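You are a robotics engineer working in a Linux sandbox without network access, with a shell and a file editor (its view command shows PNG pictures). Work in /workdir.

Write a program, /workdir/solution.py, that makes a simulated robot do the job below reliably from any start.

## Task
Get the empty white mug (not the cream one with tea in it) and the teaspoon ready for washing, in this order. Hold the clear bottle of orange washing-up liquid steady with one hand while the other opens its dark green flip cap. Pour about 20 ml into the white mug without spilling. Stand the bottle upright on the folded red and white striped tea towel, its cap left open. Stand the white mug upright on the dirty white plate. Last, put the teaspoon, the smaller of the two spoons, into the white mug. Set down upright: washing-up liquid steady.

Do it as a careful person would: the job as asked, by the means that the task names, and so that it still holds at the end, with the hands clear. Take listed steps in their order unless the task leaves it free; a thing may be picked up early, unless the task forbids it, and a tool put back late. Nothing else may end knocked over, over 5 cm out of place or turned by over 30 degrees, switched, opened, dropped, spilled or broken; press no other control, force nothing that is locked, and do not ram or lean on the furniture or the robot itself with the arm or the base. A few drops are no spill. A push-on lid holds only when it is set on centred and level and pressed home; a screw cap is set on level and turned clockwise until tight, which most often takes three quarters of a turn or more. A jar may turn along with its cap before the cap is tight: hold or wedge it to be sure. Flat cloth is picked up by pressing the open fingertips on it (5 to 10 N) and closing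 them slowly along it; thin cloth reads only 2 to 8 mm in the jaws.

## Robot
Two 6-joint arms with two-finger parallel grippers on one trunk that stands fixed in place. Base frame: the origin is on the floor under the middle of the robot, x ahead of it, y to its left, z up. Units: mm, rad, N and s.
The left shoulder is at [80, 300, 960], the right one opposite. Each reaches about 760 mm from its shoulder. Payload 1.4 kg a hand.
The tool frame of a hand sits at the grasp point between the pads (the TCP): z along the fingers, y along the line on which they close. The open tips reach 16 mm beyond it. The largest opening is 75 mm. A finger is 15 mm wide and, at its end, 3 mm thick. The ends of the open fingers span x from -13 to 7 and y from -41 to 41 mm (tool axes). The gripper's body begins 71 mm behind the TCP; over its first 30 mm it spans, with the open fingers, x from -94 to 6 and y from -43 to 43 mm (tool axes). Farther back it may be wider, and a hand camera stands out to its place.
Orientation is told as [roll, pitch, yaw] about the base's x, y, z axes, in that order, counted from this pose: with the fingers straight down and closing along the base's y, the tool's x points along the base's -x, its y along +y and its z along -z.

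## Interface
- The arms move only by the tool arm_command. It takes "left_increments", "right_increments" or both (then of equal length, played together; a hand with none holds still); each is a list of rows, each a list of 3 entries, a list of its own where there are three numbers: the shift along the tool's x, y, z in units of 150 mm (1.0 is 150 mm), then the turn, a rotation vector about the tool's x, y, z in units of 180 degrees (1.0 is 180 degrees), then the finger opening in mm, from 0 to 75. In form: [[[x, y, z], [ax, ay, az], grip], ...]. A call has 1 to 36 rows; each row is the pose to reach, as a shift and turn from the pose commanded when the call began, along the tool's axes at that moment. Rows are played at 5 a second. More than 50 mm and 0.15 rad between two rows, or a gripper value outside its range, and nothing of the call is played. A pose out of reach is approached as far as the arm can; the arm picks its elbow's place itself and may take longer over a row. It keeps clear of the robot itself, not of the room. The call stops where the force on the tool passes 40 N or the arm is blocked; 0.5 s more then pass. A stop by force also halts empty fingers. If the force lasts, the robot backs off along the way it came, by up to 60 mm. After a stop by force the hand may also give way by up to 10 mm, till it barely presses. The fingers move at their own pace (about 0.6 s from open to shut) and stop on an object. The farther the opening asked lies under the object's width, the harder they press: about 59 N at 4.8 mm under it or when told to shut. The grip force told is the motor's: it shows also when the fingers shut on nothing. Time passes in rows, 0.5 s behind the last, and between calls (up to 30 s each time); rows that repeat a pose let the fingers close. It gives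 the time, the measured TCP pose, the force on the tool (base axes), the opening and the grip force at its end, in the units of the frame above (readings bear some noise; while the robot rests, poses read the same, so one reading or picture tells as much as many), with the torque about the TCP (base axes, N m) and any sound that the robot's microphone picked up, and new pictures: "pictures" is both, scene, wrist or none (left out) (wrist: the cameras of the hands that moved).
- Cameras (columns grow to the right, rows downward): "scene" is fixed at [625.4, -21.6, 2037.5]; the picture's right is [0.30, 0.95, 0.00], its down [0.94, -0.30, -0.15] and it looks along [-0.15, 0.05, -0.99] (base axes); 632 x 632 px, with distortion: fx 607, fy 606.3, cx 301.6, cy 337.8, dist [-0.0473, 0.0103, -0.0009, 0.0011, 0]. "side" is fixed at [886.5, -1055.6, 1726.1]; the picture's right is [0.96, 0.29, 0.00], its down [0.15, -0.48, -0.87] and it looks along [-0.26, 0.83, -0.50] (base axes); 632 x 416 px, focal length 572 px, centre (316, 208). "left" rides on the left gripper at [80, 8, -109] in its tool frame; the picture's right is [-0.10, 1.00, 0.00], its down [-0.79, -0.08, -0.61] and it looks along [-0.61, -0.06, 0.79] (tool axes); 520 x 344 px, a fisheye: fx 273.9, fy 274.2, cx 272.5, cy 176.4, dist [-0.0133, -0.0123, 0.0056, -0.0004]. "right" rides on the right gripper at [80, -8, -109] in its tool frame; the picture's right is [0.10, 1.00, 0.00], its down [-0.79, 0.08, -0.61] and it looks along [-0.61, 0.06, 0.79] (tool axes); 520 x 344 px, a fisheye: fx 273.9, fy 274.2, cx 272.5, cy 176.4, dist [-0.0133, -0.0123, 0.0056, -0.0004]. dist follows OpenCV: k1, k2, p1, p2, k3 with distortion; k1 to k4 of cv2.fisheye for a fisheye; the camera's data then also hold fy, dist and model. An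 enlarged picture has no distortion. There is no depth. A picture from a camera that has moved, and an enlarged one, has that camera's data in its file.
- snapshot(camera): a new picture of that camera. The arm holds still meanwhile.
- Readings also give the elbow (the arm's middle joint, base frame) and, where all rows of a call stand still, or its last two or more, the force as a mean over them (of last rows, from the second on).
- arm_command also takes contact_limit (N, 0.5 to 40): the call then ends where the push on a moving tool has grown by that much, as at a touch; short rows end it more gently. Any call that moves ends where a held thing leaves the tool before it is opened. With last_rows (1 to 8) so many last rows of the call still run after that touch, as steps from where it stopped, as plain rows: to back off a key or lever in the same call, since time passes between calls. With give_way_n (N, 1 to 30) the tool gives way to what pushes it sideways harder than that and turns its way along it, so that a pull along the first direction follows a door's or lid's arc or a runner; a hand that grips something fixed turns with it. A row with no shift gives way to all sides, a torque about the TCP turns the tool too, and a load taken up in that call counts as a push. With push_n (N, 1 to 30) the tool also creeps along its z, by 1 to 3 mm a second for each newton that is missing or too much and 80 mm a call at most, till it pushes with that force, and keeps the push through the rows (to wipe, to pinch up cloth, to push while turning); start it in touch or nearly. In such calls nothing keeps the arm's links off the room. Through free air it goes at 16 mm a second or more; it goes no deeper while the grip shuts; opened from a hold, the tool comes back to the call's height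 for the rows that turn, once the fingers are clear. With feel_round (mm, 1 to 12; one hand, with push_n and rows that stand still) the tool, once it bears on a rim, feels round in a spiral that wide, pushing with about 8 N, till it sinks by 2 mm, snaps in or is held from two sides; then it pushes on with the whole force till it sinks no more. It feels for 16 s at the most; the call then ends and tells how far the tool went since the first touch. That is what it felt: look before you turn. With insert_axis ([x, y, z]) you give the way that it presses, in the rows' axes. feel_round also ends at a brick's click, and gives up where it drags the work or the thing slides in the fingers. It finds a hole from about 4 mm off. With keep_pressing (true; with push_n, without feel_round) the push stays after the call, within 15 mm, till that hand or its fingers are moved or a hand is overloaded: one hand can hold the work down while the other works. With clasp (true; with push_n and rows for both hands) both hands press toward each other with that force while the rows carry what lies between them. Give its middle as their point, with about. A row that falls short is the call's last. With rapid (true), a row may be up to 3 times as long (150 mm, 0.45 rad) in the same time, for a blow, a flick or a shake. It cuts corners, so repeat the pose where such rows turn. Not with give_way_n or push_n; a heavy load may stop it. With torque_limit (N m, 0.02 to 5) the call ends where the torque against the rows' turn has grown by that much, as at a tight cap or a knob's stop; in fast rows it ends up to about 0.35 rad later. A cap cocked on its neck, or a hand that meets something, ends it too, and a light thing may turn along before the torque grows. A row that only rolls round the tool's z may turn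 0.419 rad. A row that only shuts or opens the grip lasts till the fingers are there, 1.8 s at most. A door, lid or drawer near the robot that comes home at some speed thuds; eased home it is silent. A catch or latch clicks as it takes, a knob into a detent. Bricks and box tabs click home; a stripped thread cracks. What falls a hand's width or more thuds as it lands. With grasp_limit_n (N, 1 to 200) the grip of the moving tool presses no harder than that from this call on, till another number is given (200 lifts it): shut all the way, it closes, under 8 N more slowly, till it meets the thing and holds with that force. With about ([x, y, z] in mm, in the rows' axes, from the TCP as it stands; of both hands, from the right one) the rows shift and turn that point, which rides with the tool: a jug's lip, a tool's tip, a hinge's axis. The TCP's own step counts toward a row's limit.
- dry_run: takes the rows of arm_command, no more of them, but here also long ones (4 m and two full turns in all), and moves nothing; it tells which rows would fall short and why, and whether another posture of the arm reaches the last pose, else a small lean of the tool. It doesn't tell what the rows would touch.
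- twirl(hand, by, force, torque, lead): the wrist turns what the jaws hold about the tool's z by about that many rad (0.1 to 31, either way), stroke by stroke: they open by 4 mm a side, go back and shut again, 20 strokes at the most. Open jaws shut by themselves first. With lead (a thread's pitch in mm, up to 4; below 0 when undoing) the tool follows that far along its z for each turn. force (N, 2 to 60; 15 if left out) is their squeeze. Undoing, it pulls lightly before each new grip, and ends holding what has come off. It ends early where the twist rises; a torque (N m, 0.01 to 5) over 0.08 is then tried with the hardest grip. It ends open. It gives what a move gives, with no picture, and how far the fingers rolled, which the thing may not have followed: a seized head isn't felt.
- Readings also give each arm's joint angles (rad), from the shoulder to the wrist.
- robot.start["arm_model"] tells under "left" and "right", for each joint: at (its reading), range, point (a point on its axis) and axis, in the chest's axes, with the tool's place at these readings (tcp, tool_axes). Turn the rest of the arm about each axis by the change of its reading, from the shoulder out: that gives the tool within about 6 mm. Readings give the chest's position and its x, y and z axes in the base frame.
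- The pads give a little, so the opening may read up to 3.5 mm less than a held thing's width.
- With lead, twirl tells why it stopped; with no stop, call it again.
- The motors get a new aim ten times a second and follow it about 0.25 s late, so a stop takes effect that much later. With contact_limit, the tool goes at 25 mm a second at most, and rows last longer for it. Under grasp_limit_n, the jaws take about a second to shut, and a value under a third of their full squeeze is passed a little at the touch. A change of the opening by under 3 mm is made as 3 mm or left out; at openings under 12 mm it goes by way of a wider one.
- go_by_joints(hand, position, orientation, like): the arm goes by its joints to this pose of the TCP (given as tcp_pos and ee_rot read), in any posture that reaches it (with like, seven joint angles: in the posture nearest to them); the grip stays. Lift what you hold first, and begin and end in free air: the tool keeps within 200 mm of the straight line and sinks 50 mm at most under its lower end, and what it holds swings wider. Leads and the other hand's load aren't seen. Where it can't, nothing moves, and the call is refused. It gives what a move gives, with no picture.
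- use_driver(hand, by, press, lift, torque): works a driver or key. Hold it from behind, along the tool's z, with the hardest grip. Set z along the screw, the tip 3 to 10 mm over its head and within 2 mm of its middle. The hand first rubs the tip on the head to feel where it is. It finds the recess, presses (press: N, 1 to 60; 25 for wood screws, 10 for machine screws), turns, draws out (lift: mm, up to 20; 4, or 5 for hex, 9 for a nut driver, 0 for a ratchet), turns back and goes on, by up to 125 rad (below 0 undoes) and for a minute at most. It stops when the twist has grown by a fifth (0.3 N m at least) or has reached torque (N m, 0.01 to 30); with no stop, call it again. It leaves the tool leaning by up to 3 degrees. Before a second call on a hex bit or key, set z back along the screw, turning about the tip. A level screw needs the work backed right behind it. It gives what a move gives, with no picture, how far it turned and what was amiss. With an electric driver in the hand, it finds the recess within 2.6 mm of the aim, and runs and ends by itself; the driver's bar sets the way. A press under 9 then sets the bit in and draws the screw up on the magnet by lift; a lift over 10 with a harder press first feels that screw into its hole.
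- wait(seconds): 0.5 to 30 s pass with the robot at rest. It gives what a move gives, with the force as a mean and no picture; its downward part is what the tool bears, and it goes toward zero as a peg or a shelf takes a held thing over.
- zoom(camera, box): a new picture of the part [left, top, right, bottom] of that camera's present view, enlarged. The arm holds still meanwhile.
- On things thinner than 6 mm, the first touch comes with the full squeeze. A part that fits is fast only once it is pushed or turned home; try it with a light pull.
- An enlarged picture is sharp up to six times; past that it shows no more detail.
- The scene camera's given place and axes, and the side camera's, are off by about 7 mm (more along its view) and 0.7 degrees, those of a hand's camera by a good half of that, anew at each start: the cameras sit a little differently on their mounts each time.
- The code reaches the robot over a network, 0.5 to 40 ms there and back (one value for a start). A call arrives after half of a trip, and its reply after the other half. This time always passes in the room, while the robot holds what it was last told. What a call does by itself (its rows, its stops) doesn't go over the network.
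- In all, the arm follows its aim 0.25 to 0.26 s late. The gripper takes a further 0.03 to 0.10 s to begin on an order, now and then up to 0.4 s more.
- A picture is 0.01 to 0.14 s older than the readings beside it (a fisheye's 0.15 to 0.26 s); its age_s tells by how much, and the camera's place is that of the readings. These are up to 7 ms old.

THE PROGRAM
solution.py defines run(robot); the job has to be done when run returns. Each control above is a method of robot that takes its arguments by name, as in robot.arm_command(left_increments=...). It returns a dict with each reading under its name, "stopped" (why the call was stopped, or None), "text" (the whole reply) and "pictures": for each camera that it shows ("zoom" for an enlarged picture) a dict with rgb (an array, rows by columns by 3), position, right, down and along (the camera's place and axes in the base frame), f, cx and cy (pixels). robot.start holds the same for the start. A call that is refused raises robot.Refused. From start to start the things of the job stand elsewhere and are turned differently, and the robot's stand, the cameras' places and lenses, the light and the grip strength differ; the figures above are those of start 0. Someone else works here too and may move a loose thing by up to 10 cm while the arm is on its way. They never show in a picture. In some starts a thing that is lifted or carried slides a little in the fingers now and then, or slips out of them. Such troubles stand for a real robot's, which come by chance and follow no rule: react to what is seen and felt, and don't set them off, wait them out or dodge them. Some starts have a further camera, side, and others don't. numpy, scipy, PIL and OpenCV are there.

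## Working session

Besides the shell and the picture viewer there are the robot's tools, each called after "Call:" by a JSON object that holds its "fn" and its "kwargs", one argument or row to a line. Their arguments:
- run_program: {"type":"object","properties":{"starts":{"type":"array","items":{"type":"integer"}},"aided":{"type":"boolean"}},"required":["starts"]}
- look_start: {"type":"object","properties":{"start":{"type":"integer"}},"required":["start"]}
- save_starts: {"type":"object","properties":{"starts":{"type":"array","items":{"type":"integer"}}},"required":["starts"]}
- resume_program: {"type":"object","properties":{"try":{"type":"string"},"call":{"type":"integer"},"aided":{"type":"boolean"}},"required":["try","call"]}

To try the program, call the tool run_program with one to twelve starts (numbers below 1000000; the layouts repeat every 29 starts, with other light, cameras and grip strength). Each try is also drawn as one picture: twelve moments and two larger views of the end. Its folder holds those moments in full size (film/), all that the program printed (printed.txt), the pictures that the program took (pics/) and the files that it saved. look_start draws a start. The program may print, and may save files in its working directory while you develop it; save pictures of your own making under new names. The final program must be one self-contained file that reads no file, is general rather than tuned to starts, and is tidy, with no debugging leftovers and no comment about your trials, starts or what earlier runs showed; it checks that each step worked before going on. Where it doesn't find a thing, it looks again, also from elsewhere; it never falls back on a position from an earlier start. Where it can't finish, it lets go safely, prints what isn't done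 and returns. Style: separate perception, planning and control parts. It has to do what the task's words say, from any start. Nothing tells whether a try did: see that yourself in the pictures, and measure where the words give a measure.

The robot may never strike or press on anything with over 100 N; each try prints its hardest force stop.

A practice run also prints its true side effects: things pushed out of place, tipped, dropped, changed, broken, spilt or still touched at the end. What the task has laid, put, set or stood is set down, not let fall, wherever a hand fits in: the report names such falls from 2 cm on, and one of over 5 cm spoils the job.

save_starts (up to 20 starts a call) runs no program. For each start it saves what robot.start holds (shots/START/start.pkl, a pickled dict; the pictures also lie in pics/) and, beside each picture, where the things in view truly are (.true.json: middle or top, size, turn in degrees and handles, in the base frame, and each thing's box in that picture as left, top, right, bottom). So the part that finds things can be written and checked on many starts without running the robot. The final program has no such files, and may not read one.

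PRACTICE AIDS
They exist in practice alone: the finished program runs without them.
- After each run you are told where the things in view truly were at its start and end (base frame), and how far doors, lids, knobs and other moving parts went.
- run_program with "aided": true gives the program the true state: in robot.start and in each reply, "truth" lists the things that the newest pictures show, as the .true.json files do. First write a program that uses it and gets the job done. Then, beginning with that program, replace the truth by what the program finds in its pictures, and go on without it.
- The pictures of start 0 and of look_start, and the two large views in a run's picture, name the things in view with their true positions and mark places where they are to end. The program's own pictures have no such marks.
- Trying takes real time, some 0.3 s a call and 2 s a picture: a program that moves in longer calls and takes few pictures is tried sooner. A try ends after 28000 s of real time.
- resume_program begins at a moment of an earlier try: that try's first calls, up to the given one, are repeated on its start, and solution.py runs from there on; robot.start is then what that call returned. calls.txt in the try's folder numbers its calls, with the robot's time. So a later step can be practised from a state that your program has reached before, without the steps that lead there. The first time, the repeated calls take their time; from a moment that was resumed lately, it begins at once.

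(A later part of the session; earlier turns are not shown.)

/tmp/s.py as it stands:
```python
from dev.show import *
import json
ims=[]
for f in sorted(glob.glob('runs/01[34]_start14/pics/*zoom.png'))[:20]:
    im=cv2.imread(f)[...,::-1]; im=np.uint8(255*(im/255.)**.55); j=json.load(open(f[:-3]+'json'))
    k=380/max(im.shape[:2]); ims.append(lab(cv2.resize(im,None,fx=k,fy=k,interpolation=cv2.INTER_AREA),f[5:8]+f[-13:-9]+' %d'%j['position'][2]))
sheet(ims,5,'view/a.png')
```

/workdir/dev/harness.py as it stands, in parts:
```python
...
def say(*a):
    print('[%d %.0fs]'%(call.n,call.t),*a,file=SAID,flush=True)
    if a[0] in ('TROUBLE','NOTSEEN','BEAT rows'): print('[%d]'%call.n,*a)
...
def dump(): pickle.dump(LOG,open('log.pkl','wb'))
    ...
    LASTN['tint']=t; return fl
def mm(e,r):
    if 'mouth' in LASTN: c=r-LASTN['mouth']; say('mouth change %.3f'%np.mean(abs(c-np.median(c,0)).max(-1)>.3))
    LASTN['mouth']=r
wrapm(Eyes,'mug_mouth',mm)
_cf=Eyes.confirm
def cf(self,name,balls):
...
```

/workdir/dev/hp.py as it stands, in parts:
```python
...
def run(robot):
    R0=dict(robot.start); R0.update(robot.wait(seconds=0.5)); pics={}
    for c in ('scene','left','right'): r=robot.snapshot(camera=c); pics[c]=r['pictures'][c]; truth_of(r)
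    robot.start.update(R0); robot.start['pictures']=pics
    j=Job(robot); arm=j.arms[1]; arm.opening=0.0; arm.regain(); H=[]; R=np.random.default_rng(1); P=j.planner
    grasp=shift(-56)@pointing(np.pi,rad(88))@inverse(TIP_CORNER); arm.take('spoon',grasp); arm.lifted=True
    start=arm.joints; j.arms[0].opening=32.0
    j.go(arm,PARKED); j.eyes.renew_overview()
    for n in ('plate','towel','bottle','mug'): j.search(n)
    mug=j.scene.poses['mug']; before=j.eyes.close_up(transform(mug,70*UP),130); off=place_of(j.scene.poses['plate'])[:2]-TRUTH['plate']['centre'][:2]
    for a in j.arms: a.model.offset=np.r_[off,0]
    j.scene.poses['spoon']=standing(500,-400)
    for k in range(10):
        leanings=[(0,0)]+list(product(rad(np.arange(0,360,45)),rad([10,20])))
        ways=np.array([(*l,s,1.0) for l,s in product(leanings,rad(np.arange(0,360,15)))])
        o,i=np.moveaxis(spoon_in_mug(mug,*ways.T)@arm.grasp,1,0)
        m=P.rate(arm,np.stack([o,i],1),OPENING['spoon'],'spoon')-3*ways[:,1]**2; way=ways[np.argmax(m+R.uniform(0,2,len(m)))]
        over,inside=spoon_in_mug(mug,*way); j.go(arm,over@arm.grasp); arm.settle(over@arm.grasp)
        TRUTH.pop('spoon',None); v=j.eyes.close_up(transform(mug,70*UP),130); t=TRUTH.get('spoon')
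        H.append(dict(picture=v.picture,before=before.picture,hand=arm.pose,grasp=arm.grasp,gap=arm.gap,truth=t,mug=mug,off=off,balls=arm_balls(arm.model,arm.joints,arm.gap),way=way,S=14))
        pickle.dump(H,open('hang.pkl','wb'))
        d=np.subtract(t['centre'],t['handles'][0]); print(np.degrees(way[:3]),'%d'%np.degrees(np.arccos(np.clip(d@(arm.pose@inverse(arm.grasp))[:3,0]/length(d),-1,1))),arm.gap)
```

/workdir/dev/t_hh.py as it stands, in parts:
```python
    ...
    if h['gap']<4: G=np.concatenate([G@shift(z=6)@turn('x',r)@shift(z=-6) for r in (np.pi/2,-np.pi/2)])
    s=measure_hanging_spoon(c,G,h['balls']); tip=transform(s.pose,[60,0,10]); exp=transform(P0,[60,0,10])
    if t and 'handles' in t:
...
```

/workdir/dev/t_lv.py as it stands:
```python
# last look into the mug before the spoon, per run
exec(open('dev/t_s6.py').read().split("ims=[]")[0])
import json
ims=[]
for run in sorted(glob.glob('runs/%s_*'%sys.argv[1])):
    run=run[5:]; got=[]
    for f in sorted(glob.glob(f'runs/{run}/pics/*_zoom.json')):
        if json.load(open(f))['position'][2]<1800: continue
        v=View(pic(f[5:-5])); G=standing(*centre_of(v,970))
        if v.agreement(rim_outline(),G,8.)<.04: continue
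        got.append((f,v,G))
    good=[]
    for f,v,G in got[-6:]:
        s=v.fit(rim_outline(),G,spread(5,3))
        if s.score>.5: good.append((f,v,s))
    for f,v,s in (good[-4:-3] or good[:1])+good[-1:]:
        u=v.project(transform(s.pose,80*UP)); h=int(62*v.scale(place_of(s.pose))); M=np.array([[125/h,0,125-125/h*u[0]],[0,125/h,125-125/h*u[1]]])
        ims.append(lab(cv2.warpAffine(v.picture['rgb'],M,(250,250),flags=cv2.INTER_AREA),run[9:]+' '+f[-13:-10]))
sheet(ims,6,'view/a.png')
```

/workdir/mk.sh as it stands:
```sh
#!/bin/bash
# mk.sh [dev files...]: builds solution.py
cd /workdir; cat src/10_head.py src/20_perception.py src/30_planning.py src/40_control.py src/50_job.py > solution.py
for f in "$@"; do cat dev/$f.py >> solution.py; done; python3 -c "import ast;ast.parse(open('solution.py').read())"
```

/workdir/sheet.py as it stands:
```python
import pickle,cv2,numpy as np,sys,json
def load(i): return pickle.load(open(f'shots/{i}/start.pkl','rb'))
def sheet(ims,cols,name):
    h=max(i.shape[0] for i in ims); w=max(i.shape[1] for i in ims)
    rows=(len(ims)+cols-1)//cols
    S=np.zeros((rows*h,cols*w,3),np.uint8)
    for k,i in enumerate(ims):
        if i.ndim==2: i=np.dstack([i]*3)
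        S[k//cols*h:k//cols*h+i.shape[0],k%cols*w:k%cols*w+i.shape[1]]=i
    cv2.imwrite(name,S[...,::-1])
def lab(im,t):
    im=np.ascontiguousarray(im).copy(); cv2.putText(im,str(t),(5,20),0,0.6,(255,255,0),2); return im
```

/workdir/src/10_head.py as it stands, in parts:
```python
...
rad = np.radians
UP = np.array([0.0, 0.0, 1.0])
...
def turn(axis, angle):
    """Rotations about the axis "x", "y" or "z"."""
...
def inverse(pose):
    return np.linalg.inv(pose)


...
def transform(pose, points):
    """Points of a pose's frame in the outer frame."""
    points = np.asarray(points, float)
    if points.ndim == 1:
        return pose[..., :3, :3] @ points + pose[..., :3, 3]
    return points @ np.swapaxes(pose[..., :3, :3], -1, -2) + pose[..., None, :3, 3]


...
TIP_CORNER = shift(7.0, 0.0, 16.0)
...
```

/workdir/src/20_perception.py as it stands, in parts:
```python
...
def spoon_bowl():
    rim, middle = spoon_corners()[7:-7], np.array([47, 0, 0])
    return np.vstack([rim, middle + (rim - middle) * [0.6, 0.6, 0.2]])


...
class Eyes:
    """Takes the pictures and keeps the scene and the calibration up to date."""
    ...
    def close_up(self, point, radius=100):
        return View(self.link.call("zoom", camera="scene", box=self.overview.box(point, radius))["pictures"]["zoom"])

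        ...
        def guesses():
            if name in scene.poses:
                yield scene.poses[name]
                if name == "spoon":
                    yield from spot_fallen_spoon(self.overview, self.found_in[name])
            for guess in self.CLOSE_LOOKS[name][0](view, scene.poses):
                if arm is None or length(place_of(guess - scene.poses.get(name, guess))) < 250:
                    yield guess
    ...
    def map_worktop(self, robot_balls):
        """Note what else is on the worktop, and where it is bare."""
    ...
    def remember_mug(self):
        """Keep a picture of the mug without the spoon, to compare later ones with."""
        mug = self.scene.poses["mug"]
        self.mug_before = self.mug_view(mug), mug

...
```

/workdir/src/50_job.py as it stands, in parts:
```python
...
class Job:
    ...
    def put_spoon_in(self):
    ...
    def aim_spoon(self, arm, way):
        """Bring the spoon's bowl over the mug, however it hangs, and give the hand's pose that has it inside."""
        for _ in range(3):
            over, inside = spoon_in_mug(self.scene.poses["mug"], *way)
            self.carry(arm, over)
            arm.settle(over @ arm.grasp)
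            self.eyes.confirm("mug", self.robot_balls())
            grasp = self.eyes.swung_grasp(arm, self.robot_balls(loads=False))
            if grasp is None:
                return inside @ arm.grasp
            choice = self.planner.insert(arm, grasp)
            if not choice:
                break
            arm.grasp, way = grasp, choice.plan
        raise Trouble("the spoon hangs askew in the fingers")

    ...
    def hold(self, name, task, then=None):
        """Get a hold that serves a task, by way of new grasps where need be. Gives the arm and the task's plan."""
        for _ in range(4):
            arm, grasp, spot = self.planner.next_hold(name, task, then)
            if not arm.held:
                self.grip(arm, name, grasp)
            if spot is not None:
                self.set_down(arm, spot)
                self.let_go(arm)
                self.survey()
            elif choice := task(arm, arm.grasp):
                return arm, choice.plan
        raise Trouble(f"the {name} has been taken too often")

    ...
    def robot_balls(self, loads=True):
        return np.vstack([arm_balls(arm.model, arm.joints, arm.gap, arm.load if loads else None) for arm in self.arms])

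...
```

```bash
cd /workdir && export PYTHONPATH=$PYTHONPATH:.:dev && python3 - <<'E'
s=open('dev/t_hh.py').read()
a=s.index("    an=rad("); b=s.index("tip=transform(s.pose")
s=s[:a]+"""    tips=h['hand']@TIP_CORNER; G=tips@turn('y',rad(np.arange(-72,73,6)))@inverse(tips)@P0
    s=measure_hanging_spoon(c,G,rad([-90,90] if h['gap']<4 else [0]),h['balls']); """+s[b:]
open('dev/t_hh.py','w').write(s)
s=open('dev/harness.py').read()
a=s.index("def mm(e,r):"); b=s.index("_cf=Eyes.confirm")
s=s[:a]+"""_mh=measure_hanging_spoon
def measure_hanging_spoon(view,guesses,rolls,balls):
    s=_mh(view,guesses,rolls,balls); say('hanging %.2f'%s.score,'miss',transform(s.pose-guesses[len(guesses)//2],spoon_bowl().mean(0))); return s
"""+s[b:]
open('dev/harness.py','w').write(s)
E
head -12 dev/t_hg.py; time python3 dev/t_hh.py | cut -c1-110
```

```text
import sys,glob,pickle,cv2,numpy as np
sys.path.insert(0,'dev')
exec(''.join(open('src/%s.py'%n).read() for n in ('10_head','20_perception','30_planning')))
from sheet import *
H=[dict(h,run=f[5:-9]) for f in sorted(glob.glob('runs/07*/hang.pkl')) for h in pickle.load(open(f,'rb'))]
if __name__=='__main__':
    print(len(H)); ims=[]
    for h in H[::2][:20]:
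        v=View(h['picture']); im=v.picture['rgb'].copy(); P=h['hand']@inverse(h['grasp'])
        for u in v.project(transform(P,spoon_corners())): cv2.circle(im,np.int32(u),2,(0,255,0),-1)
        u=v.project(transform(h['mug'],120*UP)); s=int(75*v.scale(place_of(h['mug']))); M=np.array([[150/s,0,150-150/s*u[0]],[0,150/s,150-150/s*u[1]]])
        ims.append(lab(cv2.warpAffine(im,M,(300,300),flags=cv2.INTER_AREA),h['run'][9:]+' g%.1f'%h['gap']))
0 070_start291 gap 7.7 score 0.02 seen-exp 37 true-exp 4 seen-true 38 swing 23
1 070_start291 gap 7.7 score 0.02 seen-exp 55 true-exp 3 seen-true 53 swing 29
2 070_start291 gap 7.7 score 0.13 seen-exp 28 true-exp 5 seen-true 31 swing 17
3 070_start291 gap 7.7 score 0.22 seen-exp 8 true-exp 3 seen-true 10 swing 6
4 070_start297 gap 7.7 score 0.25 seen-exp 53 true-exp 6 seen-true 47 swing 30
5 070_start297 gap 8.0 score 0.15 seen-exp 51 true-exp 5 seen-true 47 swing 23
6 070_start297 gap 8.0 score 0.16 seen-exp 50 true-exp 6 seen-true 44 swing 24
7 070_start297 gap 8.0 score 0.23 seen-exp 27 true-exp 3 seen-true 26 swing 11
8 070_start297 gap 8.0 score 0.20 seen-exp 29 true-exp 5 seen-true 25 swing 11
9 070_start297 gap 7.0 score 0.14 seen-exp 66 true-exp 7 seen-true 60 swing 36
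10 070_start304 gap 1.4 score 0.51 seen-exp 18 true-exp 18 seen-true 6 swing 12
11 070_start304 gap 1.4 score 0.55 seen-exp 13 true-exp 15 seen-true 9 swing 0
12 070_start304 gap 1.4 score 0.49 seen-exp 18 true-exp 18 seen-true 6 swing 11
13 070_start304 gap 1.4 score 0.51 seen-exp 12 true-exp 14 seen-true 5 swing 0
14 070_start304 gap 7.7 score 0.33 seen-exp 10 true-exp 2 seen-true 8 swing 17
15 070_start304 gap 7.7 score 0.16 seen-exp 12 true-exp 3 seen-true 13 swing 12
16 070_start304 gap 7.7 score 0.51 seen-exp 4 true-exp 7 seen-true 7 swing 5
17 070_start304 gap 7.7 score 0.49 seen-exp 5 true-exp 5 seen-true 5 swing 5
18 070_start308 gap 6.9 score 0.29 seen-exp 37 true-exp 11 seen-true 48 swing 17
19 070_start308 gap 6.9 score 0.02 seen-exp 103 true-exp 15 seen-true 88 swing 71
20 070_start308 gap 6.9 score 0.22 seen-exp 24 true-exp 10 seen-true 15 swing 23
21 070_start308 gap 6.9 score 0.36 seen-exp 9 true-exp 11 seen-true 2 swing 11
22 070_start69 gap 1.4 score 0.14 seen-exp 66 true-exp 21 seen-true 87 swing 48
23 070_start74 gap 8.5 score 0.18 seen-exp 24 true-exp 5 seen-true 27 swing 12
24 070_start74 gap 8.5 score 0.39 seen-exp 4 true-exp 3 seen-true 6 swing 0
25 070_start74 gap 8.5 score 0.57 seen-exp 4 true-exp 3 seen-true 1 swing 0
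26 070_start74 gap 8.5 score 0.00 seen-exp 103 true-exp 6 seen-true 102 swing 54
27 070_start74 gap 7.0 score 0.10 seen-exp 31 true-exp 3 seen-true 35 swing 17
28 070_start74 gap 7.0 score 0.04 seen-exp 29 true-exp 9 seen-true 37 swing 18
29 070_start74 gap 7.0 score 0.15 seen-exp 55 true-exp 9 seen-true 57 swing 30
30 070_start74 gap 7.0 score 0.12 seen-exp 54 true-exp 9 seen-true 57 swing 30
31 070_start81 gap 7.7 score 0.24 seen-exp 4 true-exp 5 seen-true 10 swing 0
32 070_start81 gap 7.7 score 0.51 seen-exp 4 true-exp 3 seen-true 2 swing 0
33 070_start81 gap 7.7 score 0.28 seen-exp 11 true-exp 5 seen-true 15 swing 11
34 070_start81 gap 7.7 score 0.59 seen-exp 4 true-exp 1 seen-true 5 swing 0
35 070_start81 gap 7.6 score 0.30 seen-exp 12 true-exp 3 seen-true 13 swing 11
36 070_start81 gap 7.6 score 0.22 seen-exp 13 true-exp 1 seen-true 13 swing 18
37 070_start81 gap 7.6 score 0.17 seen-exp 13 true-exp 4 seen-true 17 swing 18
38 070_start81 gap 7.6 score 0.37 seen-exp 6 true-exp 2 seen-true 7 swing 12
39 071_start291 gap 8.7 score 0.71 seen-exp 64 true-exp 66 seen-true 6 swing 35
40 071_start291 gap 8.7 score 0.63 seen-exp 63 true-exp 70 seen-true 7 swing 29
41 071_start291 gap 8.7 score 0.68 seen-exp 65 true-exp 70 seen-true 5 swing 41
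42 071_start291 gap 8.7 score 0.63 seen-exp 66 true-exp 71 seen-true 5 swing 41
43 071_start291 gap 8.5 score 0.61 seen-exp 44 true-exp 51 seen-true 8 swing 30
44 071_start291 gap 8.7 score 0.60 seen-exp 40 true-exp 46 seen-true 6 swing 30
45 071_start291 gap 8.7 score 0.62 seen-exp 49 true-exp 56 seen-true 6 swing 29
46 071_start291 gap 8.7 score 0.64 seen-exp 44 true-exp 50 seen-true 6 swing 29
47 071_start291 gap 8.7 score 0.66 seen-exp 43 true-exp 49 seen-true 6 swing 30
48 071_start291 gap 8.7 score 0.63 seen-exp 45 true-exp 52 seen-true 7 swing 29
49.10887956619263
real	0m49.992s
user	0m48.015s
sys	0m1.543s
```

```bash
cd /workdir && python3 - <<'E'
s=open('dev/hp.py').read()
a=s.index("    for k in range(10):")
s=s[:a]+"""    j.eyes.remember_mug(); j.eyes.map_worktop(j.robot_balls())
    j.put_spoon_in(); print('in mug',j.scene.spoon_in_mug); dump()
"""
s=s.replace("before=j.eyes.close_up(transform(mug,70*UP),130); ","")
open('dev/hq.py','w').write(s)
E
./mk.sh harness hq
```

```text
(no output)
```

Call:
{"fn": "resume_program", "kwargs": {
  "try": "066_start291",
  "call": 277,
  "aided": true
}}

```text
start 291: the program ran to its end; ended at 410 s after 29 calls; force stops 0; side effects: none; picture: runs/072_start291/film.png
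truly, at the start (base frame, mm): washing-up liquid bottle middle [552.0, 100.0, 1007.0], turned 33.0 degrees; flip lid middle [553.0, 99.0, 1118.0], turned to -0.0 degrees (shut 0.0, open 150.0); mug middle [584.0, 368.0, 947.0], turned 82.0 degrees; folded tea towel middle [723.0, -13.0, 908.0], turned -165.0 degrees; side plate middle [500.0, -108.0, 910.0], turned 88.0 degrees; teaspoon middle [582.0, -306.0, 907.0], turned -173.0 degrees; cutlery drawer middle [609.0, 150.0, 754.0], slid to 0.0 (shut 0.0, open 400.0); food cupboard door middle [424.0, -351.0, 503.0], turned to 0.0 degrees (shut 0.0, open 100.0); tumbler middle [600.0, -570.0, 946.0], turned -90.0 degrees; utensil drawer middle [608.0, 150.0, 600.0], slid to 0.0 (shut 0.0, open 400.0)
truly, at the end (base frame, mm): washing-up liquid bottle middle [718.0, -11.0, 1023.0], turned -9.0 degrees; flip lid middle [723.0, 17.0, 1135.0], turned to 150.0 degrees (shut 0.0, open 150.0); mug middle [499.0, -92.0, 954.0], turned 69.0 degrees; folded tea towel middle [724.0, -13.0, 908.0], turned -164.0 degrees; side plate middle [500.0, -108.0, 910.0], turned 88.0 degrees; teaspoon middle [505.0, -87.0, 979.0], turned -102.0 degrees
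truly, parts that move: flip lid turns from 0 (shut) to 150 (open) degrees: -0 at the start, -0 to 150 on the way, 150 at the end; cutlery drawer slides from 0 (shut) to 400 (open) mm: 0 at the start, 0 to 0 on the way, 0 at the end; food cupboard door turns from 0 (shut) to 100 (open) degrees: 0 at the start, 0 to 0 on the way, 0 at the end; utensil drawer slides from 0 (shut) to 400 (open) mm: 0 at the start, 0 to 0 on the way, 0 at the end; kettle switch turns from 0 (shut) to 14 (open) degrees: 0 at the start, 0 to 0 on the way, 0 at the end
in mug True
```

```bash
cd /workdir && cat runs/072_start291/said.txt | tail -12; ls runs/072_start291/pics | tail -8; ./mk.sh; wc -l solution.py; grep -c harness solution.py; python3 -c "import ast;ast.parse(open('solution.py').read())"; cp solution.py /tmp/solution_073.py; rm -rf /tmp/src_073; cp -r src /tmp/src_073
```

```text
[3 370s] note plate (504,-105,900,0) 0.78  
[3 370s] note towel (730,-12,900,14) 0.79  
[4 370s] note bottle (721,-9,915,-8) 0.62 lid 132 [ 718  -11 1023] y-9.0 t0
[5 370s] note mug (498,-106,905,69) 0.84  [499 -92 954] y69.0 t0
[10 384s] confirm mug 62 0.50/0.73
[11 384s] hanging 0.58 miss [33.8 -6.3 10.9]
[13 388s] confirm mug 42 0.73/0.74
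[14 388s] hanging 0.69 miss [15.3  1.1 -1.8]
[16 396s] confirm mug 56 0.74/0.74
[17 396s] hanging 0.19 miss [ 3.7 15.9 -1.6]
341_scene.json
341_scene.png
342_zoom.json
342_zoom.png
343_zoom.json
343_zoom.png
344_zoom.json
344_zoom.png
2043 solution.py
0
```

View /workdir/runs/072_start291/film.png

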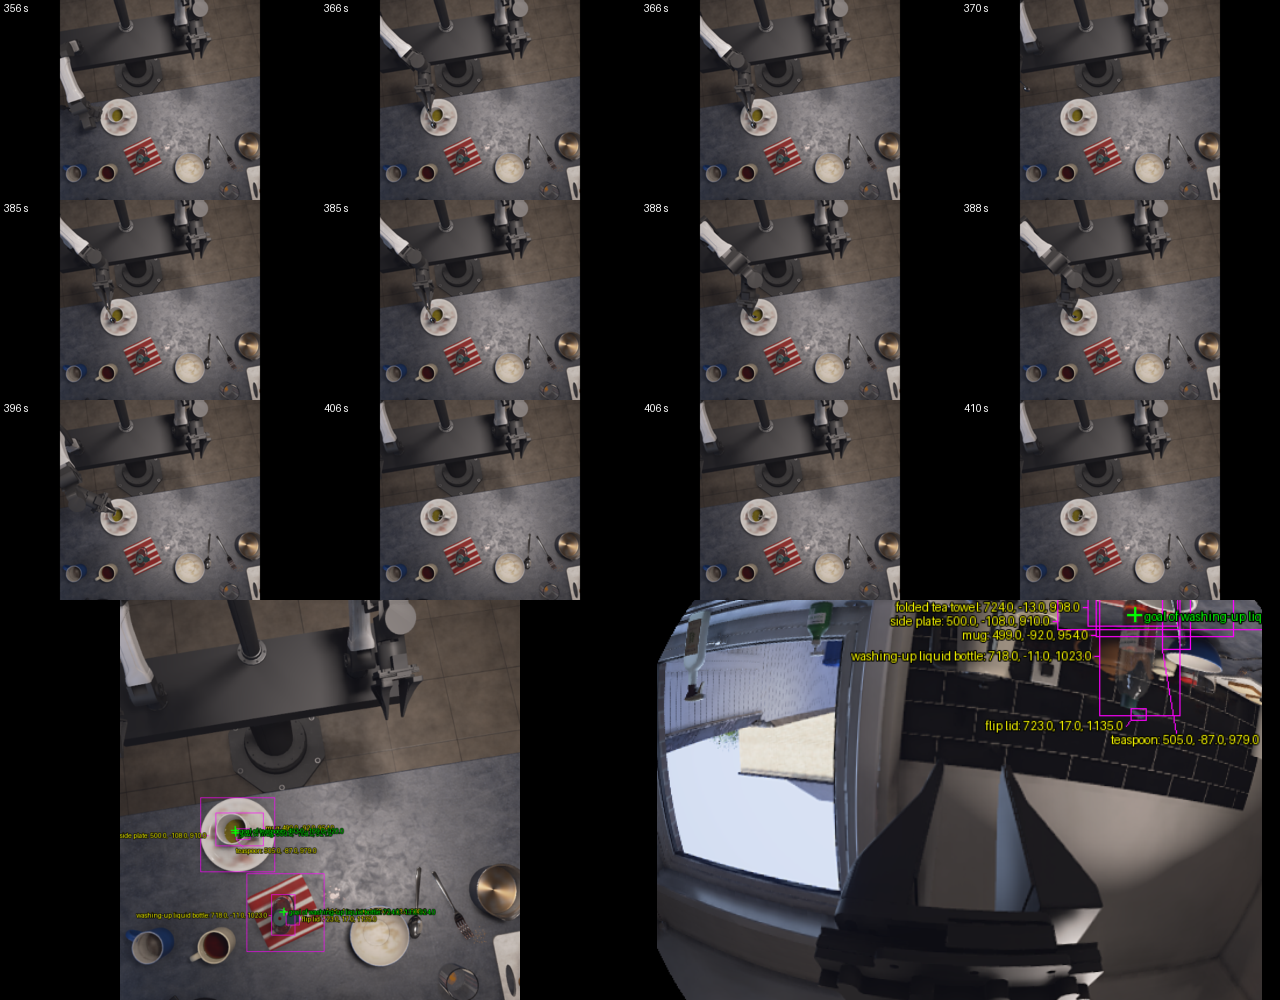

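```bash
cd /workdir && python3 - <<'E'
s=open('src/50_job.py').read()
old='''has it inside."""
        for _ in range(3):'''
assert s.count(old)==1
open('src/50_job.py','w').write(s.replace(old,old.replace('range(3)','range(4)')))
E
./mk.sh; cp solution.py /tmp/solution_073.py; rm -rf /tmp/src_073; cp -r src /tmp/src_073
```

```text
(no output)
```

Call:
{"fn": "run_program", "kwargs": {
  "starts": [320,336,63,80,82,83,85,86,87,89,90,91]
}}

```text
start 320: the program ran to its end; ended at 363 s after 259 calls; force stops 0; side effects: none; picture: runs/073_start320/film.png
truly, at the start (base frame, mm): washing-up liquid bottle middle [552.0, 100.0, 1007.0], turned 33.0 degrees; flip lid middle [553.0, 99.0, 1118.0], turned to -0.0 degrees (shut 0.0, open 150.0); mug middle [584.0, 368.0, 947.0], turned 82.0 degrees; folded tea towel middle [723.0, -13.0, 908.0], turned -165.0 degrees; side plate middle [500.0, -108.0, 910.0], turned 88.0 degrees; teaspoon middle [582.0, -306.0, 907.0], turned -173.0 degrees; cutlery drawer middle [609.0, 150.0, 754.0], slid to 0.0 (shut 0.0, open 400.0); food cupboard door middle [424.0, -351.0, 503.0], turned to 0.0 degrees (shut 0.0, open 100.0); tumbler middle [600.0, -570.0, 946.0], turned -90.0 degrees; utensil drawer middle [608.0, 150.0, 600.0], slid to 0.0 (shut 0.0, open 400.0)
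truly, at the end (base frame, mm): washing-up liquid bottle middle [723.0, -13.0, 1023.0], turned 151.0 degrees; flip lid middle [709.0, -38.0, 1135.0], turned to 150.0 degrees (shut 0.0, open 150.0); mug middle [497.0, -86.0, 954.0], turned 70.0 degrees; folded tea towel middle [726.0, -14.0, 908.0], turned -164.0 degrees; side plate middle [500.0, -108.0, 910.0], turned 88.0 degrees; teaspoon middle [514.0, -96.0, 978.0], turned -170.0 degrees
truly, parts that move: flip lid turns from 0 (shut) to 150 (open) degrees: -0 at the start, -0 to 150 on the way, 150 at the end; cutlery drawer slides from 0 (shut) to 400 (open) mm: 0 at the start, 0 to 0 on the way, 0 at the end; food cupboard door turns from 0 (shut) to 100 (open) degrees: 0 at the start, 0 to 0 on the way, 0 at the end; utensil drawer slides from 0 (shut) to 400 (open) mm: 0 at the start, 0 to 0 on the way, 0 at the end; kettle lid turns from 0 (shut) to 82 (open) degrees: -0 at the start, -0 to -0 on the way, -0 at the end; kettle switch turns from 0 (shut) to 14 (open) degrees: 0 at the start, 0 to 0 on the way, 0 at the end

start 336: the program ran to its end; ended at 352 s after 260 calls; force stops 0; side effects: none; picture: runs/073_start336/film.png
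truly, at the start (base frame, mm): washing-up liquid bottle middle [486.0, 53.0, 1007.0], turned 41.0 degrees; flip lid middle [487.0, 52.0, 1118.0], turned to -0.0 degrees (shut 0.0, open 150.0); mug middle [497.0, 259.0, 947.0], turned -37.0 degrees; folded tea towel middle [755.0, -103.0, 908.0], turned -38.0 degrees; side plate middle [480.0, -183.0, 910.0], turned 85.0 degrees; teaspoon middle [573.0, -458.0, 907.0], turned 99.0 degrees; cutlery drawer middle [609.0, 50.0, 754.0], slid to 0.0 (shut 0.0, open 400.0); food cupboard door middle [424.0, -451.0, 503.0], turned to 0.0 degrees (shut 0.0, open 100.0)
truly, at the end (base frame, mm): washing-up liquid bottle middle [756.0, -98.0, 1023.0], turned 39.0 degrees; flip lid middle [738.0, -76.0, 1135.0], turned to 150.0 degrees (shut 0.0, open 150.0); mug middle [491.0, -184.0, 954.0], turned -35.0 degrees; folded tea towel middle [756.0, -102.0, 908.0], turned -38.0 degrees; side plate middle [480.0, -183.0, 910.0], turned 85.0 degrees; teaspoon middle [490.0, -180.0, 974.0], turned -160.0 degrees
truly, parts that move: flip lid turns from 0 (shut) to 150 (open) degrees: -0 at the start, -0 to 150 on the way, 150 at the end; cutlery drawer slides from 0 (shut) to 400 (open) mm: 0 at the start, 0 to 0 on the way, 0 at the end; food cupboard door turns from 0 (shut) to 100 (open) degrees: 0 at the start, 0 to 0 on the way, 0 at the end; utensil drawer slides from 0 (shut) to 400 (open) mm: 0 at the start, 0 to 0 on the way, 0 at the end; kettle lid turns from 0 (shut) to 82 (open) degrees: -0 at the start, -0 to -0 on the way, -0 at the end; kettle switch turns from 0 (shut) to 14 (open) degrees: 0 at the start, 0 to 0 on the way, 0 at the end
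Looking again, as the right hand does not see the spoon where it was.

start 63: the program ran to its end; ended at 320 s after 223 calls; force stops 0; side effects: none; picture: runs/073_start63/film.png
truly, at the start (base frame, mm): washing-up liquid bottle middle [555.0, 126.0, 1007.0], turned 39.0 degrees; flip lid middle [556.0, 125.0, 1118.0], turned to -0.0 degrees (shut 0.0, open 150.0); mug middle [548.0, 338.0, 947.0], turned 152.0 degrees; folded tea towel middle [738.0, 23.0, 908.0], turned 120.0 degrees; side plate middle [485.0, -186.0, 910.0], turned 89.0 degrees; teaspoon middle [564.0, -403.0, 907.0], turned 14.0 degrees; cutlery drawer middle [609.0, 150.0, 754.0], slid to 0.0 (shut 0.0, open 400.0); food cupboard door middle [424.0, -351.0, 503.0], turned to 0.0 degrees (shut 0.0, open 100.0); tumbler middle [600.0, -570.0, 946.0], turned -90.0 degrees; utensil drawer middle [608.0, 150.0, 600.0], slid to 0.0 (shut 0.0, open 400.0)
truly, at the end (base frame, mm): washing-up liquid bottle middle [738.0, 19.0, 1023.0], turned 157.0 degrees; flip lid middle [728.0, -6.0, 1136.0], turned to 145.1 degrees (shut 0.0, open 150.0); mug middle [466.0, -166.0, 954.0], turned 149.0 degrees; folded tea towel middle [739.0, 22.0, 908.0], turned 121.0 degrees; side plate middle [485.0, -186.0, 910.0], turned 89.0 degrees; teaspoon middle [477.0, -196.0, 977.0], turned 64.0 degrees
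truly, parts that move: flip lid turns from 0 (shut) to 150 (open) degrees: -0 at the start, -0 to 145.1 on the way, 145.1 at the end; cutlery drawer slides from 0 (shut) to 400 (open) mm: 0 at the start, 0 to 0 on the way, 0 at the end; food cupboard door turns from 0 (shut) to 100 (open) degrees: 0 at the start, 0 to 0 on the way, 0 at the end; utensil drawer slides from 0 (shut) to 400 (open) mm: 0 at the start, 0 to 0 on the way, 0 at the end; kettle lid turns from 0 (shut) to 82 (open) degrees: -0 at the start, -0 to -0 on the way, -0 at the end; kettle switch turns from 0 (shut) to 14 (open) degrees: 0 at the start, 0 to 0 on the way, 0 at the end

start 80: the program ran to its end; ended at 290 s after 220 calls; force stops 0; side effects: none; picture: runs/073_start80/film.png
truly, at the start (base frame, mm): washing-up liquid bottle middle [493.0, 80.0, 1007.0], turned 111.0 degrees; flip lid middle [494.0, 80.0, 1118.0], turned to -0.0 degrees (shut 0.0, open 150.0); mug middle [435.0, 295.0, 947.0], turned 109.0 degrees; folded tea towel middle [776.0, -1.0, 908.0], turned -37.0 degrees; side plate middle [478.0, -177.0, 910.0], turned 175.0 degrees; teaspoon middle [583.0, -389.0, 907.0], turned 3.0 degrees; cutlery drawer middle [609.0, 150.0, 754.0], slid to 0.0 (shut 0.0, open 400.0); tumbler middle [600.0, -570.0, 946.0], turned -90.0 degrees; food cupboard door middle [424.0, -351.0, 503.0], turned to 0.0 degrees (shut 0.0, open 100.0); utensil drawer middle [608.0, 150.0, 600.0], slid to 0.0 (shut 0.0, open 400.0); mug middle [740.0, -370.0, 947.0], turned -125.0 degrees
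truly, at the end (base frame, mm): washing-up liquid bottle middle [747.0, 6.0, 1023.0], turned 160.0 degrees; flip lid middle [738.0, -19.0, 1139.0], turned to 133.8 degrees (shut 0.0, open 150.0); mug middle [479.0, -170.0, 954.0], turned 113.0 degrees; folded tea towel middle [778.0, -2.0, 908.0], turned -37.0 degrees; side plate middle [478.0, -177.0, 910.0], turned 175.0 degrees; teaspoon middle [484.0, -211.0, 979.0], turned 61.0 degrees
truly, parts that move: flip lid turns from 0 (shut) to 150 (open) degrees: -0 at the start, -0 to 133.8 on the way, 133.8 at the end; cutlery drawer slides from 0 (shut) to 400 (open) mm: 0 at the start, 0 to 0 on the way, 0 at the end; food cupboard door turns from 0 (shut) to 100 (open) degrees: 0 at the start, 0 to 0 on the way, 0 at the end; utensil drawer slides from 0 (shut) to 400 (open) mm: 0 at the start, 0 to 0 on the way, 0 at the end; kettle lid turns from 0 (shut) to 82 (open) degrees: -0 at the start, -0 to -0 on the way, -0 at the end; kettle switch turns from 0 (shut) to 14 (open) degrees: 0 at the start, 0 to 0 on the way, 0 at the end

start 82: the program ran to its end; ended at 243 s after 187 calls; force stops 0; side effects: none; picture: runs/073_start82/film.png
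truly, at the start (base frame, mm): washing-up liquid bottle middle [477.0, 102.0, 1007.0], turned 153.0 degrees; flip lid middle [478.0, 103.0, 1118.0], turned to -0.0 degrees (shut 0.0, open 150.0); mug middle [513.0, 278.0, 947.0], turned 129.0 degrees; folded tea towel middle [748.0, -42.0, 908.0], turned -157.0 degrees; side plate middle [519.0, -180.0, 910.0], turned 96.0 degrees; teaspoon middle [520.0, -357.0, 907.0], turned -23.0 degrees; cutlery drawer middle [559.0, 100.0, 754.0], slid to 0.0 (shut 0.0, open 400.0); tumbler middle [550.0, -620.0, 946.0], turned -90.0 degrees; food cupboard door middle [374.0, -401.0, 503.0], turned to 0.0 degrees (shut 0.0, open 100.0); mug middle [690.0, -420.0, 947.0], turned -125.0 degrees; mug middle [730.0, -260.0, 947.0], turned -70.0 degrees; spoon middle [705.0, 285.0, 909.0], turned -16.0 degrees; utensil drawer middle [558.0, 100.0, 600.0], slid to 0.0 (shut 0.0, open 400.0); fork middle [725.0, 375.0, 911.0], turned 18.0 degrees
truly, at the end (base frame, mm): washing-up liquid bottle middle [727.0, -36.0, 1023.0], turned 152.0 degrees; flip lid middle [714.0, -60.0, 1137.0], turned to 142.3 degrees (shut 0.0, open 150.0); mug middle [502.0, -159.0, 954.0], turned 119.0 degrees; folded tea towel middle [750.0, -43.0, 908.0], turned -157.0 degrees; side plate middle [519.0, -180.0, 910.0], turned 96.0 degrees; teaspoon middle [517.0, -149.0, 980.0], turned -100.0 degrees; mug middle [690.0, -420.0, 947.0], turned -125.0 degrees
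truly, parts that move: flip lid turns from 0 (shut) to 150 (open) degrees: -0 at the start, -0 to 142.3 on the way, 142.3 at the end; cutlery drawer slides from 0 (shut) to 400 (open) mm: 0 at the start, 0 to 0 on the way, 0 at the end; food cupboard door turns from 0 (shut) to 100 (open) degrees: 0 at the start, 0 to 0 on the way, 0 at the end; utensil drawer slides from 0 (shut) to 400 (open) mm: 0 at the start, 0 to 0 on the way, 0 at the end; kettle switch turns from 0 (shut) to 14 (open) degrees: 0 at the start, 0 to 0 on the way, 0 at the end; kettle lid turns from 0 (shut) to 82 (open) degrees: -0 at the start, -0 to -0 on the way, -0 at the end

start 83: the program ran to its end; ended at 241 s after 183 calls; force stops 0; side effects: none; picture: runs/073_start83/film.png
truly, at the start (base frame, mm): washing-up liquid bottle middle [440.0, 145.0, 1007.0], turned -80.0 degrees; flip lid middle [439.0, 145.0, 1118.0], turned to -0.0 degrees (shut 0.0, open 150.0); mug middle [512.0, 340.0, 947.0], turned 100.0 degrees; folded tea towel middle [720.0, 20.0, 908.0], turned -90.0 degrees; side plate middle [485.0, -71.0, 910.0], turned -178.0 degrees; teaspoon middle [453.0, -300.0, 907.0], turned -93.0 degrees; cutlery drawer middle [609.0, 150.0, 754.0], slid to 0.0 (shut 0.0, open 400.0); tumbler middle [600.0, -570.0, 946.0], turned -90.0 degrees; food cupboard door middle [424.0, -351.0, 503.0], turned to 0.0 degrees (shut 0.0, open 100.0); utensil drawer middle [608.0, 150.0, 600.0], slid to 0.0 (shut 0.0, open 400.0); mug middle [740.0, -370.0, 947.0], turned -125.0 degrees
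truly, at the end (base frame, mm): washing-up liquid bottle middle [713.0, 18.0, 1023.0], turned -149.0 degrees; flip lid middle [728.0, -6.0, 1135.0], turned to 150.0 degrees (shut 0.0, open 150.0); mug middle [474.0, -50.0, 954.0], turned 99.0 degrees; folded tea towel middle [722.0, 21.0, 908.0], turned -90.0 degrees; side plate middle [485.0, -71.0, 910.0], turned -178.0 degrees; teaspoon middle [501.0, -73.0, 979.0], turned 168.0 degrees
truly, parts that move: flip lid turns from 0 (shut) to 150 (open) degrees: -0 at the start, -0 to 150 on the way, 150 at the end; cutlery drawer slides from 0 (shut) to 400 (open) mm: 0 at the start, 0 to 0 on the way, 0 at the end; food cupboard door turns from 0 (shut) to 100 (open) degrees: 0 at the start, 0 to 0 on the way, 0 at the end; utensil drawer slides from 0 (shut) to 400 (open) mm: 0 at the start, 0 to 0 on the way, 0 at the end; kettle lid turns from 0 (shut) to 82 (open) degrees: -0 at the start, -0 to -0 on the way, -0 at the end; kettle switch turns from 0 (shut) to 14 (open) degrees: 0 at the start, 0 to 0 on the way, 0 at the end

start 85: the program ran to its end; ended at 241 s after 186 calls; force stops 0; side effects: none; picture: runs/073_start85/film.png
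truly, at the start (base frame, mm): washing-up liquid bottle middle [440.0, 129.0, 1007.0], turned -97.0 degrees; flip lid middle [439.0, 129.0, 1118.0], turned to -0.0 degrees (shut 0.0, open 150.0); mug middle [522.0, 305.0, 947.0], turned -16.0 degrees; folded tea towel middle [721.0, 59.0, 908.0], turned -112.0 degrees; side plate middle [480.0, -70.0, 910.0], turned -90.0 degrees; teaspoon middle [421.0, -272.0, 907.0], turned 60.0 degrees; cutlery drawer middle [559.0, 200.0, 754.0], slid to 0.0 (shut 0.0, open 400.0); tumbler middle [550.0, -520.0, 946.0], turned -90.0 degrees; food cupboard door middle [374.0, -301.0, 503.0], turned to 0.0 degrees (shut 0.0, open 100.0); utensil drawer middle [558.0, 200.0, 600.0], slid to 0.0 (shut 0.0, open 400.0); mug middle [690.0, -320.0, 947.0], turned -125.0 degrees; spoon middle [705.0, 385.0, 909.0], turned -16.0 degrees
truly, at the end (base frame, mm): washing-up liquid bottle middle [710.0, 62.0, 1023.0], turned -148.0 degrees; flip lid middle [725.0, 39.0, 1135.0], turned to 150.0 degrees (shut 0.0, open 150.0); mug middle [492.0, -69.0, 954.0], turned -17.0 degrees; folded tea towel middle [723.0, 61.0, 908.0], turned -112.0 degrees; side plate middle [480.0, -70.0, 910.0], turned -90.0 degrees; teaspoon middle [496.0, -55.0, 979.0], turned -146.0 degrees; tumbler middle [550.0, -520.0, 946.0], turned -90.0 degrees; mug middle [690.0, -320.0, 947.0], turned -125.0 degrees
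truly, parts that move: flip lid turns from 0 (shut) to 150 (open) degrees: -0 at the start, -0 to 150 on the way, 150 at the end; cutlery drawer slides from 0 (shut) to 400 (open) mm: 0 at the start, 0 to 0 on the way, 0 at the end; food cupboard door turns from 0 (shut) to 100 (open) degrees: 0 at the start, 0 to 0 on the way, 0 at the end; utensil drawer slides from 0 (shut) to 400 (open) mm: 0 at the start, 0 to 0 on the way, 0 at the end; kettle lid turns from 0 (shut) to 82 (open) degrees: -0 at the start, -0 to -0 on the way, -0 at the end; kettle switch turns from 0 (shut) to 14 (open) degrees: 0 at the start, 0 to 0 on the way, 0 at the end

start 86: the program ran to its end; ended at 304 s after 232 calls; force stops 0; side effects: none; picture: runs/073_start86/film.png
truly, at the start (base frame, mm): washing-up liquid bottle middle [444.0, 179.0, 1007.0], turned 83.0 degrees; flip lid middle [445.0, 179.0, 1118.0], turned to -0.0 degrees (shut 0.0, open 150.0); mug middle [498.0, 360.0, 947.0], turned 118.0 degrees; folded tea towel middle [708.0, 32.0, 908.0], turned -176.0 degrees; side plate middle [468.0, -125.0, 910.0], turned 178.0 degrees; teaspoon middle [546.0, -293.0, 907.0], turned -7.0 degrees; cutlery drawer middle [609.0, 200.0, 754.0], slid to 0.0 (shut 0.0, open 400.0); tumbler middle [600.0, -520.0, 946.0], turned -90.0 degrees; food cupboard door middle [424.0, -301.0, 503.0], turned to 0.0 degrees (shut 0.0, open 100.0); utensil drawer middle [608.0, 200.0, 600.0], slid to 0.0 (shut 0.0, open 400.0); mug middle [740.0, -320.0, 947.0], turned -125.0 degrees
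truly, at the end (base frame, mm): washing-up liquid bottle middle [710.0, 31.0, 1023.0], turned 150.0 degrees; flip lid middle [696.0, 6.0, 1135.0], turned to 147.9 degrees (shut 0.0, open 150.0); mug middle [449.0, -109.0, 954.0], turned 120.0 degrees; folded tea towel middle [709.0, 31.0, 908.0], turned -176.0 degrees; side plate middle [468.0, -125.0, 910.0], turned 178.0 degrees; teaspoon middle [438.0, -112.0, 980.0], turned -16.0 degrees; tumbler middle [600.0, -520.0, 946.0], turned -90.0 degrees
truly, parts that move: flip lid turns from 0 (shut) to 150 (open) degrees: -0 at the start, -0 to 147.9 on the way, 147.9 at the end; cutlery drawer slides from 0 (shut) to 400 (open) mm: 0 at the start, 0 to 0 on the way, 0 at the end; food cupboard door turns from 0 (shut) to 100 (open) degrees: 0 at the start, 0 to 0 on the way, 0 at the end; utensil drawer slides from 0 (shut) to 400 (open) mm: 0 at the start, 0 to 0 on the way, 0 at the end; kettle switch turns from 0 (shut) to 14 (open) degrees: 0 at the start, 0 to 0 on the way, 0 at the end; kettle lid turns from 0 (shut) to 82 (open) degrees: -0 at the start, -0 to -0 on the way, -0 at the end

start 87: the program ran to its end; ended at 390 s after 291 calls; force stops 0; side effects: none; picture: runs/073_start87/film.png
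truly, at the start (base frame, mm): washing-up liquid bottle middle [597.0, 171.0, 1007.0], turned -101.0 degrees; flip lid middle [596.0, 171.0, 1118.0], turned to -0.0 degrees (shut 0.0, open 150.0); mug middle [479.0, 218.0, 947.0], turned 23.0 degrees; folded tea towel middle [761.0, 1.0, 908.0], turned 43.0 degrees; side plate middle [517.0, -78.0, 910.0], turned 10.0 degrees; teaspoon middle [453.0, -276.0, 907.0], turned -167.0 degrees; cutlery drawer middle [609.0, 150.0, 754.0], slid to 0.0 (shut 0.0, open 400.0); tumbler middle [600.0, -570.0, 946.0], turned -90.0 degrees; food cupboard door middle [424.0, -351.0, 503.0], turned to 0.0 degrees (shut 0.0, open 100.0); utensil drawer middle [608.0, 150.0, 600.0], slid to 0.0 (shut 0.0, open 400.0); mug middle [740.0, -370.0, 947.0], turned -125.0 degrees
truly, at the end (base frame, mm): washing-up liquid bottle middle [742.0, -2.0, 1023.0], turned -161.0 degrees; flip lid middle [751.0, -28.0, 1136.0], turned to 146.2 degrees (shut 0.0, open 150.0); mug middle [534.0, -69.0, 954.0], turned 17.0 degrees; folded tea towel middle [765.0, 2.0, 908.0], turned 43.0 degrees; side plate middle [517.0, -78.0, 910.0], turned 10.0 degrees; teaspoon middle [528.0, -57.0, 976.0], turned -145.0 degrees
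truly, parts that move: flip lid turns from 0 (shut) to 150 (open) degrees: -0 at the start, -0 to 146.2 on the way, 146.2 at the end; cutlery drawer slides from 0 (shut) to 400 (open) mm: 0 at the start, 0 to 0 on the way, 0 at the end; food cupboard door turns from 0 (shut) to 100 (open) degrees: 0 at the start, 0 to 0 on the way, 0 at the end; utensil drawer slides from 0 (shut) to 400 (open) mm: 0 at the start, 0 to 0 on the way, 0 at the end; kettle lid turns from 0 (shut) to 82 (open) degrees: -0 at the start, -0 to -0 on the way, -0 at the end; kettle switch turns from 0 (shut) to 14 (open) degrees: 0 at the start, 0 to 0 on the way, 0 at the end
Looking again, as the spoon has slipped.

start 89: the program ran to its end; ended at 336 s after 248 calls; force stops 0; side effects: none; picture: runs/073_start89/film.png
truly, at the start (base frame, mm): washing-up liquid bottle middle [455.0, 171.0, 1007.0], turned 75.0 degrees; flip lid middle [456.0, 171.0, 1118.0], turned to -0.0 degrees (shut 0.0, open 150.0); mug middle [612.0, 261.0, 947.0], turned 20.0 degrees; folded tea towel middle [720.0, 70.0, 908.0], turned -90.0 degrees; side plate middle [530.0, -70.0, 910.0], turned -90.0 degrees; teaspoon middle [550.0, -269.0, 907.0], turned 155.0 degrees; cutlery drawer middle [609.0, 200.0, 754.0], slid to 0.0 (shut 0.0, open 400.0); tumbler middle [600.0, -520.0, 946.0], turned -90.0 degrees; food cupboard door middle [424.0, -301.0, 503.0], turned to 0.0 degrees (shut 0.0, open 100.0); utensil drawer middle [608.0, 200.0, 600.0], slid to 0.0 (shut 0.0, open 400.0); mug middle [740.0, -320.0, 947.0], turned -125.0 degrees
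truly, at the end (base frame, mm): washing-up liquid bottle middle [705.0, 58.0, 1023.0], turned 29.0 degrees; flip lid middle [692.0, 81.0, 1139.0], turned to 133.3 degrees (shut 0.0, open 150.0); mug middle [541.0, -61.0, 954.0], turned 18.0 degrees; folded tea towel middle [722.0, 71.0, 908.0], turned -90.0 degrees; side plate middle [530.0, -70.0, 910.0], turned -90.0 degrees; teaspoon middle [540.0, -68.0, 975.0], turned 176.0 degrees; tumbler middle [600.0, -520.0, 946.0], turned -90.0 degrees
truly, parts that move: flip lid turns from 0 (shut) to 150 (open) degrees: -0 at the start, -0 to 133.3 on the way, 133.3 at the end; cutlery drawer slides from 0 (shut) to 400 (open) mm: 0 at the start, 0 to 0 on the way, 0 at the end; food cupboard door turns from 0 (shut) to 100 (open) degrees: 0 at the start, 0 to 0 on the way, 0 at the end; utensil drawer slides from 0 (shut) to 400 (open) mm: 0 at the start, 0 to 0 on the way, 0 at the end; kettle lid turns from 0 (shut) to 82 (open) degrees: -0 at the start, -0 to -0 on the way, -0 at the end; kettle switch turns from 0 (shut) to 14 (open) degrees: 0 at the start, 0 to 0 on the way, 0 at the end
Looking again, as the right hand does not see the spoon where it was.

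start 90: the program ran to its end; ended at 291 s after 214 calls; force stops 0; side effects: none; picture: runs/073_start90/film.png
truly, at the start (base frame, mm): washing-up liquid bottle middle [468.0, 137.0, 1007.0], turned 148.0 degrees; flip lid middle [469.0, 138.0, 1118.0], turned to -0.0 degrees (shut 0.0, open 150.0); mug middle [460.0, 298.0, 947.0], turned -115.0 degrees; folded tea towel middle [785.0, 105.0, 908.0], turned -155.0 degrees; side plate middle [561.0, -38.0, 910.0], turned -2.0 degrees; teaspoon middle [537.0, -188.0, 907.0], turned -11.0 degrees; cutlery drawer middle [609.0, 250.0, 754.0], slid to 0.0 (shut 0.0, open 400.0); tumbler middle [600.0, -470.0, 946.0], turned -90.0 degrees; food cupboard door middle [424.0, -251.0, 503.0], turned to 0.0 degrees (shut 0.0, open 100.0); utensil drawer middle [608.0, 250.0, 600.0], slid to 0.0 (shut 0.0, open 400.0); mug middle [740.0, -270.0, 947.0], turned -125.0 degrees
truly, at the end (base frame, mm): washing-up liquid bottle middle [771.0, 115.0, 1023.0], turned 165.0 degrees; flip lid middle [763.0, 87.0, 1135.0], turned to 149.6 degrees (shut 0.0, open 150.0); mug middle [557.0, -52.0, 954.0], turned -112.0 degrees; folded tea towel middle [787.0, 105.0, 908.0], turned -155.0 degrees; side plate middle [561.0, -38.0, 910.0], turned -2.0 degrees; teaspoon middle [555.0, -57.0, 978.0], turned 55.0 degrees; tumbler middle [600.0, -470.0, 946.0], turned -90.0 degrees
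truly, parts that move: flip lid turns from 0 (shut) to 150 (open) degrees: -0 at the start, -0 to 149.6 on the way, 149.6 at the end; cutlery drawer slides from 0 (shut) to 400 (open) mm: 0 at the start, 0 to 0 on the way, 0 at the end; food cupboard door turns from 0 (shut) to 100 (open) degrees: 0 at the start, 0 to 0 on the way, 0 at the end; utensil drawer slides from 0 (shut) to 400 (open) mm: 0 at the start, 0 to 0 on the way, 0 at the end; kettle switch turns from 0 (shut) to 14 (open) degrees: 0 at the start, 0 to 0 on the way, 0 at the end; kettle lid turns from 0 (shut) to 82 (open) degrees: -0 at the start, -0 to -0 on the way, -0 at the end
Looking again, as the right hand does not see the spoon where it was.

start 91: the program ran to its end; ended at 318 s after 240 calls; force stops 0; side effects: none; picture: runs/073_start91/film.png
truly, at the start (base frame, mm): washing-up liquid bottle middle [531.0, 158.0, 1007.0], turned 2.0 degrees; flip lid middle [531.0, 157.0, 1118.0], turned to -0.0 degrees (shut 0.0, open 150.0); mug middle [545.0, 373.0, 947.0], turned -22.0 degrees; folded tea towel middle [763.0, 23.0, 908.0], turned 99.0 degrees; side plate middle [497.0, -109.0, 910.0], turned 167.0 degrees; teaspoon middle [476.0, -344.0, 907.0], turned 144.0 degrees; cutlery drawer middle [609.0, 150.0, 754.0], slid to 0.0 (shut 0.0, open 400.0); tumbler middle [600.0, -570.0, 946.0], turned -90.0 degrees; food cupboard door middle [424.0, -351.0, 503.0], turned to 0.0 degrees (shut 0.0, open 100.0); utensil drawer middle [608.0, 150.0, 600.0], slid to 0.0 (shut 0.0, open 400.0); mug middle [740.0, -370.0, 947.0], turned -125.0 degrees
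truly, at the end (base frame, mm): washing-up liquid bottle middle [758.0, 25.0, 1023.0], turned 153.0 degrees; flip lid middle [745.0, 0.0, 1135.0], turned to 150.0 degrees (shut 0.0, open 150.0); mug middle [526.0, -126.0, 954.0], turned -20.0 degrees; folded tea towel middle [766.0, 22.0, 908.0], turned 99.0 degrees; side plate middle [497.0, -109.0, 910.0], turned 167.0 degrees; teaspoon middle [520.0, -108.0, 975.0], turned -107.0 degrees
truly, parts that move: flip lid turns from 0 (shut) to 150 (open) degrees: -0 at the start, -0 to 150 on the way, 150 at the end; cutlery drawer slides from 0 (shut) to 400 (open) mm: 0 at the start, 0 to 0 on the way, 0 at the end; food cupboard door turns from 0 (shut) to 100 (open) degrees: 0 at the start, 0 to 0 on the way, 0 at the end; utensil drawer slides from 0 (shut) to 400 (open) mm: 0 at the start, 0 to 0 on the way, 0 at the end; kettle lid turns from 0 (shut) to 82 (open) degrees: -0 at the start, -0 to -0 on the way, -0 at the end; kettle switch turns from 0 (shut) to 14 (open) degrees: 0 at the start, 0 to 0 on the way, 0 at the end
```

```bash
cd /workdir && export PYTHONPATH=$PYTHONPATH:.:dev && python3 dev/t_lv.py 073
```

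```text
(no output)
```

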